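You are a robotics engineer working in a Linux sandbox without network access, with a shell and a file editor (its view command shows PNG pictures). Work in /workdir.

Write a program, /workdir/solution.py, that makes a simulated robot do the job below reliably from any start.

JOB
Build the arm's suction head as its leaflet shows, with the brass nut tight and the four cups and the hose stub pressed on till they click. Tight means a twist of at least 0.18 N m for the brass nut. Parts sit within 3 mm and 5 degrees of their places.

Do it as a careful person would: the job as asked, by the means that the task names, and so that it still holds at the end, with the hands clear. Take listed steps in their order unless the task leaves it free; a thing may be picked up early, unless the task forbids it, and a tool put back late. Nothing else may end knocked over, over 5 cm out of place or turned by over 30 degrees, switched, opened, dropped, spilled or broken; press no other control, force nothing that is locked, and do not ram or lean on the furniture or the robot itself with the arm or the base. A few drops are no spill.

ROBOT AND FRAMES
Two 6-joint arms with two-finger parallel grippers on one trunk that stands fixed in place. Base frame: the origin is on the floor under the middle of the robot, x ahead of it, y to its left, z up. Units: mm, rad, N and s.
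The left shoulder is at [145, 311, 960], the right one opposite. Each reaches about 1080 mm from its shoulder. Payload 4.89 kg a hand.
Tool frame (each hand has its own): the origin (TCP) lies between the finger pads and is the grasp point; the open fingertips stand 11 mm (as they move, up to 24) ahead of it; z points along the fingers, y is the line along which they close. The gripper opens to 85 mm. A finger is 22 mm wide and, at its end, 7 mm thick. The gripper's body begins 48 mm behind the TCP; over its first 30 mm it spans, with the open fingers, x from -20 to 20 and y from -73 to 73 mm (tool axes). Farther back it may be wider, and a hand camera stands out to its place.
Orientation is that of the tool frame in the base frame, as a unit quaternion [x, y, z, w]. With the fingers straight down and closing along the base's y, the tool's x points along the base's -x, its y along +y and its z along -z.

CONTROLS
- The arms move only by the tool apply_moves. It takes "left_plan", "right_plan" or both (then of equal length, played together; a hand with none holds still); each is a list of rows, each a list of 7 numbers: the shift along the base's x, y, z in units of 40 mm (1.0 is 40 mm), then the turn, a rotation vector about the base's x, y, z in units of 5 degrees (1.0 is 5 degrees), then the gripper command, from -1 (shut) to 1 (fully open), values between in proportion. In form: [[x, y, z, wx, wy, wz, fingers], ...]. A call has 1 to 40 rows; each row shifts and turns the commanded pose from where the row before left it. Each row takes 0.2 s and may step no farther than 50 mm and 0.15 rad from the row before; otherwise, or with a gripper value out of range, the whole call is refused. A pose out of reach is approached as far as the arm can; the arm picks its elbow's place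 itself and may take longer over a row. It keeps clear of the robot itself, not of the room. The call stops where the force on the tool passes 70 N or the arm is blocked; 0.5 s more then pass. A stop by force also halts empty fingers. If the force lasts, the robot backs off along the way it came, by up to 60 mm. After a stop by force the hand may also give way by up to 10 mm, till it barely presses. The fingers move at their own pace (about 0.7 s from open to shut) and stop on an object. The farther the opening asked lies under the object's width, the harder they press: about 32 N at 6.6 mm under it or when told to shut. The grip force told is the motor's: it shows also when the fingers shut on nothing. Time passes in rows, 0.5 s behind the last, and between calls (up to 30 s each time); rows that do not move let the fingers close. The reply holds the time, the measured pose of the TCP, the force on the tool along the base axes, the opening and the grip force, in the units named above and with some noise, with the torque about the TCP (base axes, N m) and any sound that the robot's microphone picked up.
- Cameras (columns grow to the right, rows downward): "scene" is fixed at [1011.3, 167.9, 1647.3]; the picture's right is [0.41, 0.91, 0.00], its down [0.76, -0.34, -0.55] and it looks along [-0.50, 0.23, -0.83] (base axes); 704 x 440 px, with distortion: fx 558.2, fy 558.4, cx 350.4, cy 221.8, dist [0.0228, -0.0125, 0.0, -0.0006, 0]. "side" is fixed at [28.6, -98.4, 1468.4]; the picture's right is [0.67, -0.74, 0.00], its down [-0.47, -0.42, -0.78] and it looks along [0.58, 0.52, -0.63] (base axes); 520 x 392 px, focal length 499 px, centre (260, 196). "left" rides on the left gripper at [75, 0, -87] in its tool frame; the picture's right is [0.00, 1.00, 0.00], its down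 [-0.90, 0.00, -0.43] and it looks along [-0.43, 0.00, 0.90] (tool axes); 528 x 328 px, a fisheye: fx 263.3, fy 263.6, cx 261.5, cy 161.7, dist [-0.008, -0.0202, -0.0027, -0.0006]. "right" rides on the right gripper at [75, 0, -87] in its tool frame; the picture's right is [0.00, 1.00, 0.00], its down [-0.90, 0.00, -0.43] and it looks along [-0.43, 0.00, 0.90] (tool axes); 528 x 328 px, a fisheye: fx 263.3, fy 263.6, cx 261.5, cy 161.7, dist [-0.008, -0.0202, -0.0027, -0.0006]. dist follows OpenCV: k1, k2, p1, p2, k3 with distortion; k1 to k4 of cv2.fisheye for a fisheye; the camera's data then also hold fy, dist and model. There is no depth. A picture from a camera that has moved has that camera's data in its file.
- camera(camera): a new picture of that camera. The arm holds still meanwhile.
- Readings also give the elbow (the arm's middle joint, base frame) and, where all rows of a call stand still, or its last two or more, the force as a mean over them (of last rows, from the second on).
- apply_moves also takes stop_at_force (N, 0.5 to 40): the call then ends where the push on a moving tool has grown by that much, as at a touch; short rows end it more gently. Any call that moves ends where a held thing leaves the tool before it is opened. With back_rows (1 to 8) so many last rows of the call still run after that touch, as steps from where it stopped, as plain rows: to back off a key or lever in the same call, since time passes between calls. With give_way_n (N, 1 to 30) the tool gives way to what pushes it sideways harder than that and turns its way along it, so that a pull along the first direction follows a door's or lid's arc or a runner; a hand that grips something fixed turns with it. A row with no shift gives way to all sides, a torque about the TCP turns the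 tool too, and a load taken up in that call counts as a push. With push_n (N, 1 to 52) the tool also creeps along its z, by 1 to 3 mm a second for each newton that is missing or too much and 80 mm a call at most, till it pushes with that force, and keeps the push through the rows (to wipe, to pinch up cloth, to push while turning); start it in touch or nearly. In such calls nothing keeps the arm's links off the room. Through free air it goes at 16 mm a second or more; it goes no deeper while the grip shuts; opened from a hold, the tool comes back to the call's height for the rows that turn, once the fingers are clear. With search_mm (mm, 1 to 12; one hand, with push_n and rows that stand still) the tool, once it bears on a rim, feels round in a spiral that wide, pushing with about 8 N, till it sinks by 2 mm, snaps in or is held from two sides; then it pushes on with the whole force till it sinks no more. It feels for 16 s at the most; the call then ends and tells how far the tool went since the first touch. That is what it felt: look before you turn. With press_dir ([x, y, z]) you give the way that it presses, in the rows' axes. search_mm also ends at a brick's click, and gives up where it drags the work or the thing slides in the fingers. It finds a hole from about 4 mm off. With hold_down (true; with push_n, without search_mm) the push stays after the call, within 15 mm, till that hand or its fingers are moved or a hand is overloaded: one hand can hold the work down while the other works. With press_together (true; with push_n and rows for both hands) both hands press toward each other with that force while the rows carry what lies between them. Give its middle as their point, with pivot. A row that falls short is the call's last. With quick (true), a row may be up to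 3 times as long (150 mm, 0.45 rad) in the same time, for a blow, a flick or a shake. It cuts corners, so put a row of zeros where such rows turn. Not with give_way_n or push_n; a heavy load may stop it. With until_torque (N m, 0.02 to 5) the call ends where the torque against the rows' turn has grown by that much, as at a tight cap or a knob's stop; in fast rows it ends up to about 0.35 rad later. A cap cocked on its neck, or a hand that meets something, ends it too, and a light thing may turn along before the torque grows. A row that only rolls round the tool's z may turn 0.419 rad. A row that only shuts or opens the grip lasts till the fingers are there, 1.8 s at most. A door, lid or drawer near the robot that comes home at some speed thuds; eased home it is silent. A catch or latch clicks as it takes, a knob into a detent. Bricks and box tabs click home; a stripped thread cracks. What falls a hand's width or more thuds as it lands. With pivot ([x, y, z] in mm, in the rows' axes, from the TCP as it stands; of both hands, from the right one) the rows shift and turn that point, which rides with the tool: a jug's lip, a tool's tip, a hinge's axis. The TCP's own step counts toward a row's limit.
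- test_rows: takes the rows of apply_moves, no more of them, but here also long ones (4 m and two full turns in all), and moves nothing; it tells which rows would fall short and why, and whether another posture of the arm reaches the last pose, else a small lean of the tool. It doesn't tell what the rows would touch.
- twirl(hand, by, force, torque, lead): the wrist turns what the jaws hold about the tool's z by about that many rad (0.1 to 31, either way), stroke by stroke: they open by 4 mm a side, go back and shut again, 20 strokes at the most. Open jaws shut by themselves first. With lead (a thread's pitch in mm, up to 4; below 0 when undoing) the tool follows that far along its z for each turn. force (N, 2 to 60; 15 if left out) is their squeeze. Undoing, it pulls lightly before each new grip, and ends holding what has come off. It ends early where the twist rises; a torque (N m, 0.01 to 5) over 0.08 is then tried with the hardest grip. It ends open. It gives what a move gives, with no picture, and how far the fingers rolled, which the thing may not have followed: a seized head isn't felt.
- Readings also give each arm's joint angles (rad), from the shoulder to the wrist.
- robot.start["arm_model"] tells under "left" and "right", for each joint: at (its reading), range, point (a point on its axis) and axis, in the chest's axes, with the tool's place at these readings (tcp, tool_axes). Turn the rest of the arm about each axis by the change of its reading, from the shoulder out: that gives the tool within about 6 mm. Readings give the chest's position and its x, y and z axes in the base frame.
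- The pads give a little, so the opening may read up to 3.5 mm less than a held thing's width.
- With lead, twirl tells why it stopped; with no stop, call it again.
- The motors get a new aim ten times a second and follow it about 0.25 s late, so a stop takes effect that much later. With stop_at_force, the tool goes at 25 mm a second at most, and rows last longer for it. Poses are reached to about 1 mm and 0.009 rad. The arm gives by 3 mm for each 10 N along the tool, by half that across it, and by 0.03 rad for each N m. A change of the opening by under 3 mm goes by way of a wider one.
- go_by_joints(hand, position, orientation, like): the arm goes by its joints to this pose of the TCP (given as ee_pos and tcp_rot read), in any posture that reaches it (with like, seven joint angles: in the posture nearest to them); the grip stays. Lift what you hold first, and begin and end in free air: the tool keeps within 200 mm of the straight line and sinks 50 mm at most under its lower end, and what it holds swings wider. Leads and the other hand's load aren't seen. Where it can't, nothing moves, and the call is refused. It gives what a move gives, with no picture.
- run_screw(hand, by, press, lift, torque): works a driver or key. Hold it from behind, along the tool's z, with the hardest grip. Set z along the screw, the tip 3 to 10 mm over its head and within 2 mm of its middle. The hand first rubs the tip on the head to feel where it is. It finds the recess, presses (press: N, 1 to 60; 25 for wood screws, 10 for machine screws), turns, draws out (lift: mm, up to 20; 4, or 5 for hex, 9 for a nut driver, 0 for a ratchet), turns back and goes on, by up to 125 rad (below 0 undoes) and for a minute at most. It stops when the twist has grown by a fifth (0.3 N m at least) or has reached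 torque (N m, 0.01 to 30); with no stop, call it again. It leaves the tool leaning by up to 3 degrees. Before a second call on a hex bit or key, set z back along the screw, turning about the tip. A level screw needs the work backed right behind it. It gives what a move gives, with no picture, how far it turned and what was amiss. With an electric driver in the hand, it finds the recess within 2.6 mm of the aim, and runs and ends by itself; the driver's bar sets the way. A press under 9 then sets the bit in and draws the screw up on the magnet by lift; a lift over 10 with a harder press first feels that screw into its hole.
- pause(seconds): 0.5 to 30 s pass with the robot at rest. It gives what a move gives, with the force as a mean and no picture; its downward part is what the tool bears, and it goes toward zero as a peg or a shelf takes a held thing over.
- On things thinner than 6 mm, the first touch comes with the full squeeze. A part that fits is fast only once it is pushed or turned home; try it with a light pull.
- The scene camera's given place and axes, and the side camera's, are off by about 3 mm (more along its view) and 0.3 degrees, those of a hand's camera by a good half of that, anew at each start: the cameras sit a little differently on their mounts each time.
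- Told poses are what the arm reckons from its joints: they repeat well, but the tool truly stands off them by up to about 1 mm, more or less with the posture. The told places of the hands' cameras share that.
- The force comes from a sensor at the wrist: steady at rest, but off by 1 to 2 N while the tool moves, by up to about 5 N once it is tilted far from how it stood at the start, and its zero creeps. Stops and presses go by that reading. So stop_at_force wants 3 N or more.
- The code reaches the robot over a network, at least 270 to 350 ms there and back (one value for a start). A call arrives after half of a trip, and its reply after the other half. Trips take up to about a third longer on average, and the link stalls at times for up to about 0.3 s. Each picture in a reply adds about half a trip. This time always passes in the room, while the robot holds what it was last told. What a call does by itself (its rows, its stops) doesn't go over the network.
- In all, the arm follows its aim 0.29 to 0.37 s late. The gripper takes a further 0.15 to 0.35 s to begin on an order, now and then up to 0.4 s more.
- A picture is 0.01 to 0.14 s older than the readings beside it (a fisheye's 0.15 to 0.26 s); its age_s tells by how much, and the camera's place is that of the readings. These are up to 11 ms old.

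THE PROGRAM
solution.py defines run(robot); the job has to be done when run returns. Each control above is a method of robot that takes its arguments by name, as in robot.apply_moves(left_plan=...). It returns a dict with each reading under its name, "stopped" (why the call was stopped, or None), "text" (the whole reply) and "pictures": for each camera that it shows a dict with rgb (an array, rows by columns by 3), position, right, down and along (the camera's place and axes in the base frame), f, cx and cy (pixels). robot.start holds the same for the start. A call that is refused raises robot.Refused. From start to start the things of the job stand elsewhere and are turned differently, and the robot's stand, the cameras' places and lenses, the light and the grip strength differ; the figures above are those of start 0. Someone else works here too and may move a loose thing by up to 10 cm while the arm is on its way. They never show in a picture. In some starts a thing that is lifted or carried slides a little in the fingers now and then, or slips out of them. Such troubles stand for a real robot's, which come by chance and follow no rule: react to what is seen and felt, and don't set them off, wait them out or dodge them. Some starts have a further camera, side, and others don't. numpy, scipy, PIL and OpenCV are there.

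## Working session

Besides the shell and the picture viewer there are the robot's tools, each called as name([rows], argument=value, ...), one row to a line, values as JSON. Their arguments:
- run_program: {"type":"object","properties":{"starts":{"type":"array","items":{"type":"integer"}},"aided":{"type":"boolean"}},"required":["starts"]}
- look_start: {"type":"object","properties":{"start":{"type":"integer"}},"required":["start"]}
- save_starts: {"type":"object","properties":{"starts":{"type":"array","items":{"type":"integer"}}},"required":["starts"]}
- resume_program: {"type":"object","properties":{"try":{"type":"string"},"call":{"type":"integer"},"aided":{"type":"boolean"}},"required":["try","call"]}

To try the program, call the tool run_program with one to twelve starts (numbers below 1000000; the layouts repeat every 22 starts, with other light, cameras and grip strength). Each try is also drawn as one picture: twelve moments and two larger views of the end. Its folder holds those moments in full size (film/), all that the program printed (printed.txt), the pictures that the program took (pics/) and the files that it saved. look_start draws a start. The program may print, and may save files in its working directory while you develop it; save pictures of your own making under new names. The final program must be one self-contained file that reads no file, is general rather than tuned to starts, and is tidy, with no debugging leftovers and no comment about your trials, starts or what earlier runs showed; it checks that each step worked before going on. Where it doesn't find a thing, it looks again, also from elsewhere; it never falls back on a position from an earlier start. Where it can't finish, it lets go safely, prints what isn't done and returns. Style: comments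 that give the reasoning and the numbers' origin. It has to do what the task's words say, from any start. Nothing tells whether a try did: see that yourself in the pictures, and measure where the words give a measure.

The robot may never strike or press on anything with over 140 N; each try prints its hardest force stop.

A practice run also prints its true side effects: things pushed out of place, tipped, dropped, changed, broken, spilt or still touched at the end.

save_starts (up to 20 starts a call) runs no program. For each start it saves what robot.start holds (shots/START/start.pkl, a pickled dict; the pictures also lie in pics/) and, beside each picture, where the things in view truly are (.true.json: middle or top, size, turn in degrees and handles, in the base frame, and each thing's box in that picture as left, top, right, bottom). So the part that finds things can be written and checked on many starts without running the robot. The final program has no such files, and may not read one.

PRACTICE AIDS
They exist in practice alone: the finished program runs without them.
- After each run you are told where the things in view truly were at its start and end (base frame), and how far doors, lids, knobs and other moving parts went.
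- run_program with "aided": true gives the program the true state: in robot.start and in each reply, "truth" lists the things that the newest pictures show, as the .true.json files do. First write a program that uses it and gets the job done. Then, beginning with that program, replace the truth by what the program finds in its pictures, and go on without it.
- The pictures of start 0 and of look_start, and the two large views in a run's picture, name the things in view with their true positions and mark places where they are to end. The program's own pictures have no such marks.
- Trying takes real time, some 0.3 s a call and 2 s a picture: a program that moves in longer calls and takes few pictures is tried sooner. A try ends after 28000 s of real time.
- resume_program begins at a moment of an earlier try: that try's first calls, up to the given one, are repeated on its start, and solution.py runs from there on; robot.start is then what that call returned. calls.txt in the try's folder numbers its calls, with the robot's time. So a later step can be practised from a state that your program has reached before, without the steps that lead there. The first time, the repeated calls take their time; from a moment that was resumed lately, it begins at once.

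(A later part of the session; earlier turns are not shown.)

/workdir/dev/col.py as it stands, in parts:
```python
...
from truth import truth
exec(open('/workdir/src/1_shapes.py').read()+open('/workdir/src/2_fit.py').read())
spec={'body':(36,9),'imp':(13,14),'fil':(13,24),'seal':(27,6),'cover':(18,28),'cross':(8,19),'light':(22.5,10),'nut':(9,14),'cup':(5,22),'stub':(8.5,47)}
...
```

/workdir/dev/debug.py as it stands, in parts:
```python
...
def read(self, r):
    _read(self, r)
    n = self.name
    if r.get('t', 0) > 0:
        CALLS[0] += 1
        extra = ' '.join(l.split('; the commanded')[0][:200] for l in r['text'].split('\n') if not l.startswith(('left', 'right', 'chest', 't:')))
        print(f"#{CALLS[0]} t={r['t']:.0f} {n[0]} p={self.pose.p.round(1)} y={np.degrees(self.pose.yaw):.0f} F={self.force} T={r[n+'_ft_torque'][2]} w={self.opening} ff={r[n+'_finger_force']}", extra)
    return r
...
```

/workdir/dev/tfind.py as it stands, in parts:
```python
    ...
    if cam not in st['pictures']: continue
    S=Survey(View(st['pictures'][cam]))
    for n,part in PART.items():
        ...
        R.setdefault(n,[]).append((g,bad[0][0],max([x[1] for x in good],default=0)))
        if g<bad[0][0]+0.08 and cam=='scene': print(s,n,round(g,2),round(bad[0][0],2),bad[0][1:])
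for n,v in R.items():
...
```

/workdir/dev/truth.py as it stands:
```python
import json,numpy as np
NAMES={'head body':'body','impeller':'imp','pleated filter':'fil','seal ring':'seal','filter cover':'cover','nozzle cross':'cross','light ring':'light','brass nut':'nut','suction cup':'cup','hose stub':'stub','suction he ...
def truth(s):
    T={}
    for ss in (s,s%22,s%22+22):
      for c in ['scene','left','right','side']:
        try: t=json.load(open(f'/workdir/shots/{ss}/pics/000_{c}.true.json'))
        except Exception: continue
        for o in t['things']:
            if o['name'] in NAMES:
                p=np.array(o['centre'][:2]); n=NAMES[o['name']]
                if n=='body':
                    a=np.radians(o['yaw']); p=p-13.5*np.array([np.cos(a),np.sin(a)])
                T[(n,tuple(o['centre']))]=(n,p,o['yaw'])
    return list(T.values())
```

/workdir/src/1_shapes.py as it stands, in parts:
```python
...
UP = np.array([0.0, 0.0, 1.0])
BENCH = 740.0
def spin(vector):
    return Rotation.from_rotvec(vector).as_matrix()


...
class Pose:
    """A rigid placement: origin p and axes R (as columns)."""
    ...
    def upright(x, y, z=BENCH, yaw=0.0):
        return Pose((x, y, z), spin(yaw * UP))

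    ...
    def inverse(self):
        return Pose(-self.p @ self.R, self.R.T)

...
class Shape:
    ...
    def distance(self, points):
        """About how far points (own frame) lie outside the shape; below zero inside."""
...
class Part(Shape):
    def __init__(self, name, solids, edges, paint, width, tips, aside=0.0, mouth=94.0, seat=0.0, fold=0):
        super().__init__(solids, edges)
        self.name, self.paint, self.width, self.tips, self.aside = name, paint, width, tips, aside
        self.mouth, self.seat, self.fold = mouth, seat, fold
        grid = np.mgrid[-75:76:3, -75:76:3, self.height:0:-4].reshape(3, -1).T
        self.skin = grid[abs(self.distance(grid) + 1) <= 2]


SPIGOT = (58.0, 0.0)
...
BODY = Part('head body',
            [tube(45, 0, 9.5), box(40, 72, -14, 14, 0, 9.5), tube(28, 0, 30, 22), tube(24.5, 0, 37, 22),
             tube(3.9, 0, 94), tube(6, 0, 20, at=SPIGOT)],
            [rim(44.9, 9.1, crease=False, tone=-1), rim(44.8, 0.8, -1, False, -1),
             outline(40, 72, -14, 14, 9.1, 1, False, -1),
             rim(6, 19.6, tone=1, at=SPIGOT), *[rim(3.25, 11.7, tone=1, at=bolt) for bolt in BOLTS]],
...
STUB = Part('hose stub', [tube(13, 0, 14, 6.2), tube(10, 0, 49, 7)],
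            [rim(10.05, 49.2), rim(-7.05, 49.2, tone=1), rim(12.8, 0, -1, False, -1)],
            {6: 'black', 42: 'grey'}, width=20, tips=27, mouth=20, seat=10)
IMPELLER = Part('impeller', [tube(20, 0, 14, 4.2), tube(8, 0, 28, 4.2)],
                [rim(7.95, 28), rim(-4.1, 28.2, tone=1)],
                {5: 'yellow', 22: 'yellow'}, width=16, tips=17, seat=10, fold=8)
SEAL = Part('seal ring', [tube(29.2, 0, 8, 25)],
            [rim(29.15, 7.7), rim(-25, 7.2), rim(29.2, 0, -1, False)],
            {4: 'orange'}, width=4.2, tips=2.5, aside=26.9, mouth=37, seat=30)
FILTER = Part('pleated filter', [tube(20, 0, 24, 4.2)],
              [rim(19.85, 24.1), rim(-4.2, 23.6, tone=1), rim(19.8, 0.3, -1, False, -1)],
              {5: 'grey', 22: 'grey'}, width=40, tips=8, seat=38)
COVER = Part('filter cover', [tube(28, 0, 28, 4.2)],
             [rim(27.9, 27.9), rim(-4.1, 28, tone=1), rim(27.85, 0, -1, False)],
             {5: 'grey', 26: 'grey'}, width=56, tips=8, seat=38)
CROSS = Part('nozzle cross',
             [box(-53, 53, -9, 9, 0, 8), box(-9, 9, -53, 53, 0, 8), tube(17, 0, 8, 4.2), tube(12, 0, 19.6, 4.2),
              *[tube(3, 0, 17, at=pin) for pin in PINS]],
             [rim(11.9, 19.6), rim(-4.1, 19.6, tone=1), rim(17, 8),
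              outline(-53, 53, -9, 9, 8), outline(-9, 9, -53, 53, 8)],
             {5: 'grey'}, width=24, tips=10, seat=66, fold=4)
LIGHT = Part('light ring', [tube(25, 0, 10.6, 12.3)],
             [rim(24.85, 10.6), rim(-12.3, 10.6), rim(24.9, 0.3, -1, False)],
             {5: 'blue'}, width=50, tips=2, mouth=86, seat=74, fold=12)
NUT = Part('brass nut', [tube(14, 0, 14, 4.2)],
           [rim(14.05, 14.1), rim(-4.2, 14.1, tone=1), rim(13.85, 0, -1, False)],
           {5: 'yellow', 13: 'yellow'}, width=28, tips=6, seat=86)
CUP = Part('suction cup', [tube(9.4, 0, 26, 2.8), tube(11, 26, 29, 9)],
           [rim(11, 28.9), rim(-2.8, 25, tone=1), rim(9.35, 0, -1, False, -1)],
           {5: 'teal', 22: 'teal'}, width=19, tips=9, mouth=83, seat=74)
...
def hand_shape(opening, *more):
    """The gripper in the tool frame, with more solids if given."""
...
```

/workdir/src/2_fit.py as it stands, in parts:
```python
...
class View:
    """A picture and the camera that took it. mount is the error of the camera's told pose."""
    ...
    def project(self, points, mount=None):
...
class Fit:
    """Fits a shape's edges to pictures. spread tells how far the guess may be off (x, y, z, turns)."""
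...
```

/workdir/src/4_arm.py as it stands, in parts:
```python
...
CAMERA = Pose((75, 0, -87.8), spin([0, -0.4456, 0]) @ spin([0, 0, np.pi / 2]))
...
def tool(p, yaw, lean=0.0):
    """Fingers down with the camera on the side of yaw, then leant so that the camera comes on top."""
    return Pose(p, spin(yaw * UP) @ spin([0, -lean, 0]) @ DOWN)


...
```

```bash
cd /workdir; cat > src/3_find.py <<'E'


CELL = 2.0


def ramp(values, nothing, full):
    return np.clip((values - nothing) / (full - nothing), 0, 1)


def level_grid(middle, reach):
    ticks = np.arange(-reach, reach, CELL)
    return np.stack(np.meshgrid(middle[0] + ticks, middle[1] + ticks, indexing='ij'), -1)


def colours(view):
    """For each colour of the kit, and for the bench's wood, how well each pixel matches it (0 to 1)."""
    logs = np.log(cv2.GaussianBlur(view.rgb, (0, 0), 0.6) + 4)
    tones = np.dstack([logs.mean(axis=2), logs[..., 0] - logs[..., 1], logs[..., 2] - logs[..., 1]])
    counts, reds, blues = np.histogram2d(*tones[tones[..., 0] > 4][:, 1:].T, 50, [(-0.1, 0.4), (-0.55, -0.05)])
    counts = cv2.GaussianBlur(counts, (0, 0), 1.5)
    i, j = np.nonzero((counts >= cv2.dilate(counts, np.ones((5, 5)))) & (counts >= 0.2 * counts.max()))
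    wood = min(np.column_stack([reds[i], blues[j]]) + 0.005, key=lambda tint: tint @ [0.8, 1])
    bare = np.float32(np.all(abs(tones[..., 1:] - wood) < 0.05, axis=2) & (tones[..., 0] > 3.8))[..., None]
    local = cv2.blur(np.dstack([tones * bare, bare]), (81, 81)) + 0.02 * np.array([4.7, *wood, 1])
    light, red, blue = np.moveaxis(tones - local[..., :3] / local[..., 3:], 2, 0)
    lit = ramp(light, -1.3, -0.9)
    return {'bench': lit * ramp(abs(red), 0.1, 0.06) * ramp(blue, 0.11, 0.07) * ramp(blue, -0.22, -0.14),
            'black': 1 - lit,
            'grey': lit * ramp(blue, 0.05, 0.12) * ramp(blue, 0.42, 0.32) * ramp(red, -0.35, -0.22) * ramp(red, 0.04, -0.02),
            'teal': ramp(red, -0.3, -0.6),
            'blue': ramp(blue, 0.3, 0.5) * ramp(red, -0.7, -0.5),
            'yellow': ramp(blue, -0.15, -0.35) * ramp(red, 0.36, 0.26),
            'orange': lit * ramp(red, 0.1, 0.28)}


class Survey:
    """A picture's colours, laid out on level planes over a square of the bench."""

    def __init__(self, view, middle, reach):
        self.view, self.grid, self.colours, self.lookups = view, level_grid(middle, reach), colours(view), {}

    def plane(self, image, height):
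        if height not in self.lookups:
            points = np.dstack([self.grid, np.full(self.grid.shape[:2], BENCH + height)])
            self.lookups[height] = np.float32(self.view.project(points))
        return cv2.remap(np.float32(image), self.lookups[height], None, cv2.INTER_LINEAR)

    def candidates(self, part, count=8):
        """What looks like the part standing on the bench, as (score, pose), the best first."""
        def mean_over(plane, mask):
            return cv2.filter2D(plane, -1, np.float32(mask / mask.sum()), borderType=cv2.BORDER_CONSTANT).clip(0)

        around = np.maximum(*[self.plane(self.colours['bench'], height) for height in (0, part.height)])
        slices = [(self.plane(self.colours[colour], height), height) for height, colour in part.paint.items()]
        patch = np.stack(np.mgrid[-40:41, -40:41, 0:1], -1)[:, :, 0] * CELL
        best, yaws = np.zeros((2, *self.grid.shape[:2]))
        for yaw in np.arange(0, 2 * np.pi / part.fold, np.radians(7.5)) if part in (BODY, CROSS) else [0]:
            points = patch @ spin(yaw * UP)
            score = mean_over(around, abs(part.distance(points + 4 * UP) - 6) < 2)
            for plane, height in slices:
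                score *= mean_over(plane, part.distance(points + height * UP) < -0.5) ** (1 / len(slices))
            yaws[score > best] = yaw
            best = np.maximum(best, score)
        found = []
        for _ in range(count):
            at = np.unravel_index(best.argmax(), best.shape)
            found.append((best[at], Pose.upright(*self.grid[at], yaw=yaws[at])))
            best[np.linalg.norm(self.grid - self.grid[at], axis=2) < part.radius + 12] = 0
        return found
E
python - <<'E'
s=open('/workdir/src/1_shapes.py').read()
s=s.replace("        self.skin = grid[abs(self.distance(grid) + 1) <= 2]\n","        self.skin = grid[abs(self.distance(grid) + 1) <= 2]\n        self.radius = np.hypot(*self.skin[:, :2].T).max()\n")
open('/workdir/src/1_shapes.py','w').write(s)
s=open('/workdir/dev/tfind.py').read()
s=s.replace("S=Survey(View(st['pictures'][cam]))","S=Survey(View(st['pictures'][cam]),(600,150),560)").replace("d<14","d<22")
s=s.replace("if g<bad[0][0]+0.08 and","if g<bad[0][0]+0.12 and")
open('/workdir/dev/tfind.py','w').write(s)
E
python dev/tfind.py scene
```

```text
2 cross 0.61 0.61 (['cover'], array([716., 194.]))
3 stub 0.48 0.42 ([], array([ 472., -130.]))
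4 cross 0.65 0.55 (['cover'], array([678.,  50.]))
4 stub 0.6 0.52 (['body'], array([688., -82.]))
6 imp 0.93 0.9 ([], array([1128., -182.]))
6 fil 0.9 0.79 (['cross'], array([760., 136.]))
7 stub 0.62 0.72 ([], array([782., 118.]))
8 imp 0 0.79 ([], array([1010., -282.]))
9 fil 0.87 0.76 (['cross'], array([614., 224.]))
10 stub 0.51 0.48 (['body'], array([576., 470.]))
11 stub 0.63 0.51 ([], array([1126., -290.]))
12 cross 0.57 0.55 (['cover'], array([560., 398.]))
13 stub 0.6 0.5 ([], array([354.,  68.]))
14 stub 0.56 0.48 (['body'], array([780., -12.]))
15 stub 0.53 0.44 ([], array([136., 552.]))
16 imp 0.99 0.88 ([], array([1044., -182.]))
17 cross 0.65 0.54 (['cover'], array([926., -22.]))
18 cross 0.66 0.58 (['cover'], array([782., 156.]))
19 stub 0.64 0.52 (['body'], array([740., -42.]))
22 cross 0.59 0.57 (['cover'], array([668., 608.]))
24 cross 0.65 0.63 (['cover'], array([698., 190.]))
29 stub 0.66 0.78 ([], array([836., 164.]))
30 imp 0.23 0.78 ([], array([1008., -284.]))
32 cross 0.65 0.54 (['cover'], array([726., 364.]))
33 stub 0.58 0.49 ([], array([298., -98.]))
34 cross 0.54 0.55 (['cover'], array([550., 398.]))
36 cross 0.59 0.59 (['cover'], array([718.,  84.]))
39 cross 0.64 0.56 (['cover'], array([932., -16.]))
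bodyyaw [-144.     -4.75   -1.      8.75  120.  ] [0. 0. 0. 0. 0.] [0. 0. 0. 0. 0.]
body [0.81 0.89 0.92 0.94 0.97] [0.22 0.31 0.45 0.6  0.73] [ 1.79  3.58  5.72 10.5  14.92]
imp [0.   0.97 0.99 0.99 0.99] [0.74 0.75 0.77 0.83 0.9 ] [ 0.    1.41  5.61 10.26 16.64]
fil [0.84 0.9  0.98 0.99 0.99] [0.66 0.7  0.77 0.81 0.84] [ 1.    2.24  5.83  9.86 15.65]
seal [0.51 0.65 0.81 0.9  0.93] [0.19 0.2  0.25 0.28 0.32] [ 1.    3.    6.16 10.93 13.  ]
cover [0.88 0.96 0.98 0.99 0.99] [0.61 0.63 0.66 0.7  0.71] [ 0.    2.11  5.61 10.88 14.87]
crossyaw [-4.  -3.5  0.   3.5  5.5] [0. 0. 0. 0. 0.] [0. 0. 0. 0. 0.]
cross [0.54 0.61 0.71 0.81 0.85] [0.5  0.52 0.54 0.58 0.63] [ 1.    3.05  6.71 11.23 15.81]
light [0.68 0.71 0.8  0.88 0.9 ] [0.2  0.21 0.31 0.39 0.5 ] [ 1.    3.16  5.1  10.24 13.45]
nut [0.91 0.93 0.95 0.97 0.98] [0.57 0.65 0.73 0.79 0.79] [ 1.    2.    5.24  9.62 12.04]
cup [0.57 0.81 0.91 0.95 0.96] [0.07 0.12 0.28 0.6  0.7 ] [ 2.83  3.16  8.15 13.72 18.03]
stub [0.48 0.56 0.65 0.74 0.79] [0.36 0.39 0.48 0.55 0.78] [ 1.    1.41  5.74 10.21 15.62]
128.86231327056885
```

```bash
cd /workdir; cat > dev/slide.py <<'E'
import sys,pickle,re,numpy as np,cv2
exec(''.join(open('/workdir/src/'+f).read() for f in ('1_shapes.py','2_fit.py','3_find.py','4_arm.py')))
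P={p.name:p for p in (BODY,STUB,IMPELLER,SEAL,FILTER,COVER,CROSS,LIGHT,NUT,CUP)}
np.set_printoptions(suppress=True,precision=2)
def mk(s):
    v=View(s,s['mount']); v.tool=v.told@CAMERA.inverse(); v.hidden_by=[(hand_shape(s['width']),v.tool)]; return v
def vec(p): return np.r_[p.p,Rotation.from_matrix(p.R).as_rotvec(degrees=True)]
for run in sys.argv[1:]:
    S=pickle.load(open(run+'/shots.pkl','rb'))
    for l in open(run+'/printed.txt'):
        m=re.search(r'shot (\d+)',l)
        if m: k=int(m[1])
        if '=====' in l: part=P[l.split('===== ')[1].strip()]; hover=k+1
        if l.strip().startswith('gripped'):
            x=np.array(re.search(r'\[(.*?)\]',l)[1].split(),float); yaw=float(re.search(r'yaw (\S+)',l)[1])
            g=Pose.upright(*x,np.radians(yaw)); v0=mk(S[k]); held=v0.tool.inverse()@g
            c=Survey(mk(S[hover]),x,170).candidates(part,3)
            print(part.name,'coarse',[(round(float(a),2),(b.p-x)[:2].round()) for a,b in c])
        if l.strip().startswith('held'):
            v1=mk(S[k])
            for name,sp in (('3',[3,3,3,1e-4,1e-4,.05]),('6',[3,3,3,.1,.1,.05])):
                a=Fit([v0],part,v0.tool@held,np.array(sp),reach=3); b=Fit([v1],part,v1.tool@held,np.array(sp),reach=3)
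                A,B=v0.tool.inverse()@a.pose,v1.tool.inverse()@b.pose
                print('    ',name,'bias',A.p-held.p,'diff',B.p-A.p,Rotation.from_matrix(B.R@A.R.T).as_rotvec(degrees=True),round(a.share,2),round(b.share,2))
E
python dev/slide.py runs/021_start22 runs/021_start7
```

```text
hose stub coarse [(0.44, array([0., 2.])), (0.3, array([ 106., -136.])), (0.3, array([56., 82.]))]
     3 bias [ 0.62  0.03 -0.76] diff [-0.49  0.05  0.51] [-0. -0. -0.] 0.75 0.55
     6 bias [ 0.48 -0.04 -0.25] diff [-1.85 -0.82  0.86] [ 1.03 -1.34 -0.02] 0.74 0.57
impeller coarse [(0.99, array([ 0., -2.])), (0.79, array([ 82., -88.])), (0.4, array([144., -18.]))]
     3 bias [-1.37  0.14  1.75] diff [ 1.52 -0.1  -1.43] [-0. -0.  0.] 0.71 0.7
     6 bias [-0.02  0.4   1.91] diff [ 0.08 -0.59 -0.72] [ 1.33 -1.79 -0.03] 0.88 0.7
seal ring coarse [(0.63, array([-2.,  2.])), (0.15, array([-18., -48.])), (0.14, array([-52., -12.]))]
     3 bias [ 0.74  0.47 -1.76] diff [ 0.39  0.13 -0.27] [-0. -0.  0.] 0.78 0.62
     6 bias [ 0.56  0.35 -1.35] diff [ 0.45  0.2  -0.34] [0.36 0.39 0.21] 0.74 0.64
pleated filter coarse [(0.97, array([2., 0.])), (0.54, array([-104.,  112.])), (0.5, array([-118.,  142.]))]
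     3 bias [ 0.52  0.02 -0.71] diff [-1.31  0.04  1.32] [ 0.    0.   -0.01] 0.73 0.59
     6 bias [ 0.49  0.27 -0.67] diff [-0.58  0.05  0.64] [-0.33  0.2   0.  ] 0.77 0.57
filter cover coarse [(0.98, array([2., 0.])), (0.24, array([114., -86.])), (0.24, array([ 36., 150.]))]
     3 bias [ 0.59 -0.07 -0.85] diff [ 0.12 -0.08  0.06] [-0.    0.   -0.01] 0.62 0.61
     6 bias [ 0.32 -0.   -0.69] diff [ 0.33  0.12 -0.08] [-0.71  0.02 -0.  ] 0.66 0.65
nozzle cross coarse [(0.86, array([0., 0.])), (0.27, array([ 54., 124.])), (0.27, array([68.,  0.]))]
     3 bias [ 1.02  0.22 -1.47] diff [-0.32 -0.07  0.42] [-0.   -0.   -0.08] 0.75 0.64
     6 bias [ 0.97  0.59 -1.45] diff [-0.14 -0.    0.5 ] [-0.34  0.23 -0.  ] 0.8 0.72
light ring coarse [(0.91, array([-2.,  0.])), (0.2, array([34., 12.])), (0.19, array([ 0., 38.]))]
     3 bias [ 1.13 -0.16 -1.32] diff [ 0.14 -0.12 -0.  ] [0. 0. 0.] 0.82 0.71
     6 bias [ 1.05 -0.1  -1.19] diff [ 0.67 -0.15 -0.74] [ 0.7   1.53 -0.02] 0.81 0.77
brass nut coarse [(0.99, array([0., 0.])), (0.63, array([74., 72.])), (0.03, array([-22., -16.]))]
     3 bias [ 0.8   0.04 -1.11] diff [-0.09 -0.03  0.2 ] [ 0. -0. -0.] 0.82 0.88
     6 bias [ 0.93  0.03 -1.19] diff [-0.27 -0.05  0.34] [ 0.03 -0.58 -0.  ] 0.82 0.88
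suction cup coarse [(1.0, array([0., 0.])), (0.33, array([-164.,   26.])), (0.04, array([ 56., 128.]))]
     3 bias [ 0.38 -0.01 -0.49] diff [-0.13  0.06 -0.14] [ 0.  0. -0.] 0.79 0.75
     6 bias [ 0.26 -0.34 -0.27] diff [ 0.19 -0.08 -0.28] [0.12 0.49 0.  ] 0.85 0.81
hose stub coarse [(0.52, array([0., 0.])), (0.34, array([-100.,  126.])), (0.32, array([62., 74.]))]
     3 bias [-0.01  0.    0.02] diff [ 0.58  0.02 -0.77] [ 0. -0. -0.] 0.75 0.51
     6 bias [-0.1  -0.02  0.34] diff [-1.79 -0.42  0.18] [ 0.5  -1.86 -0.  ] 0.76 0.54
impeller coarse [(0.99, array([0., 0.])), (0.06, array([-30., -14.])), (0.05, array([-86., 162.]))]
     3 bias [-1.46 -0.07  1.8 ] diff [ 0.13 -0.07 -0.1 ] [0. 0. 0.] 0.71 0.73
     6 bias [ 0.01 -0.64  1.45] diff [-0.08  0.39  0.56] [-1.21  0.89  0.03] 0.81 0.89
seal ring coarse [(0.68, array([-2.,  2.])), (0.15, array([-54.,  -2.])), (0.13, array([-22., -46.]))]
     3 bias [ 0.97  0.66 -2.08] diff [ 0.51  0.3  -0.19] [-0. -0.  0.] 0.92 0.66
     6 bias [ 1.04  0.71 -1.8 ] diff [0.1  0.05 0.08] [ 0.9  -1.94  0.46] 0.92 0.61
pleated filter coarse [(0.96, array([2., 0.])), (0.37, array([130., -14.])), (0.33, array([150., -48.]))]
     3 bias [ 0.23 -0.01 -0.29] diff [-0.79  0.18  0.83] [ 0.   -0.   -0.01] 0.82 0.77
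     6 bias [ 0.52  0.2  -0.5 ] diff [-1.21  0.04  1.11] [ 0.18 -0.76  0.  ] 0.75 0.77
filter cover coarse [(0.97, array([ 2., -2.])), (0.21, array([-126.,  -42.])), (0.17, array([ 40., -16.]))]
     3 bias [-0.11  0.02  0.12] diff [ 0.38 -0.12 -0.31] [-0.   -0.    0.02] 0.74 0.58
     6 bias [-0.07  0.04  0.1 ] diff [ 0.55 -0.22 -0.4 ] [0.53 0.96 0.  ] 0.74 0.72
nozzle cross coarse [(0.9, array([0., 0.])), (0.4, array([-50., 106.])), (0.38, array([66., 92.]))]
     3 bias [ 0.54  0.01 -0.87] diff [-0.94 -0.01  0.99] [0.   0.   0.17] 0.81 0.68
     6 bias [ 0.82  0.01 -1.02] diff [-1.13 -0.07  1.28] [ 0.34 -0.23  0.31] 0.82 0.69
light ring coarse [(0.89, array([0., 2.])), (0.25, array([130., -58.])), (0.19, array([92., 78.]))]
     3 bias [ 0.66 -0.1  -0.85] diff [-0.1   0.06  0.17] [-0.    0.   -0.04] 0.85 0.83
     6 bias [ 0.86 -0.05 -1.04] diff [ 0.13  0.06 -0.16] [ 0.56  0.43 -0.  ] 0.87 0.84
brass nut coarse [(0.98, array([0., 0.])), (0.02, array([ 16., -22.])), (0.02, array([-26.,   8.]))]
     3 bias [ 0.23  0.   -0.34] diff [ 0.05 -0.   -0.  ] [0. 0. 0.] 0.98 0.92
     6 bias [ 0.13  0.04 -0.27] diff [ 0.05 -0.07  0.01] [0.33 0.06 0.  ] 0.98 0.92
suction cup coarse [(1.0, array([0., 0.])), (0.08, array([-44., 154.])), (0.04, array([-154.,   44.]))]
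     3 bias [ 0.34  0.01 -0.43] diff [-0.19 -0.08  0.21] [0.   0.   0.01] 0.83 0.72
     6 bias [ 0.34 -0.11 -0.5 ] diff [-1.2  -0.76  1.22] [ 1.65 -0.07  0.  ] 0.8 0.72
```

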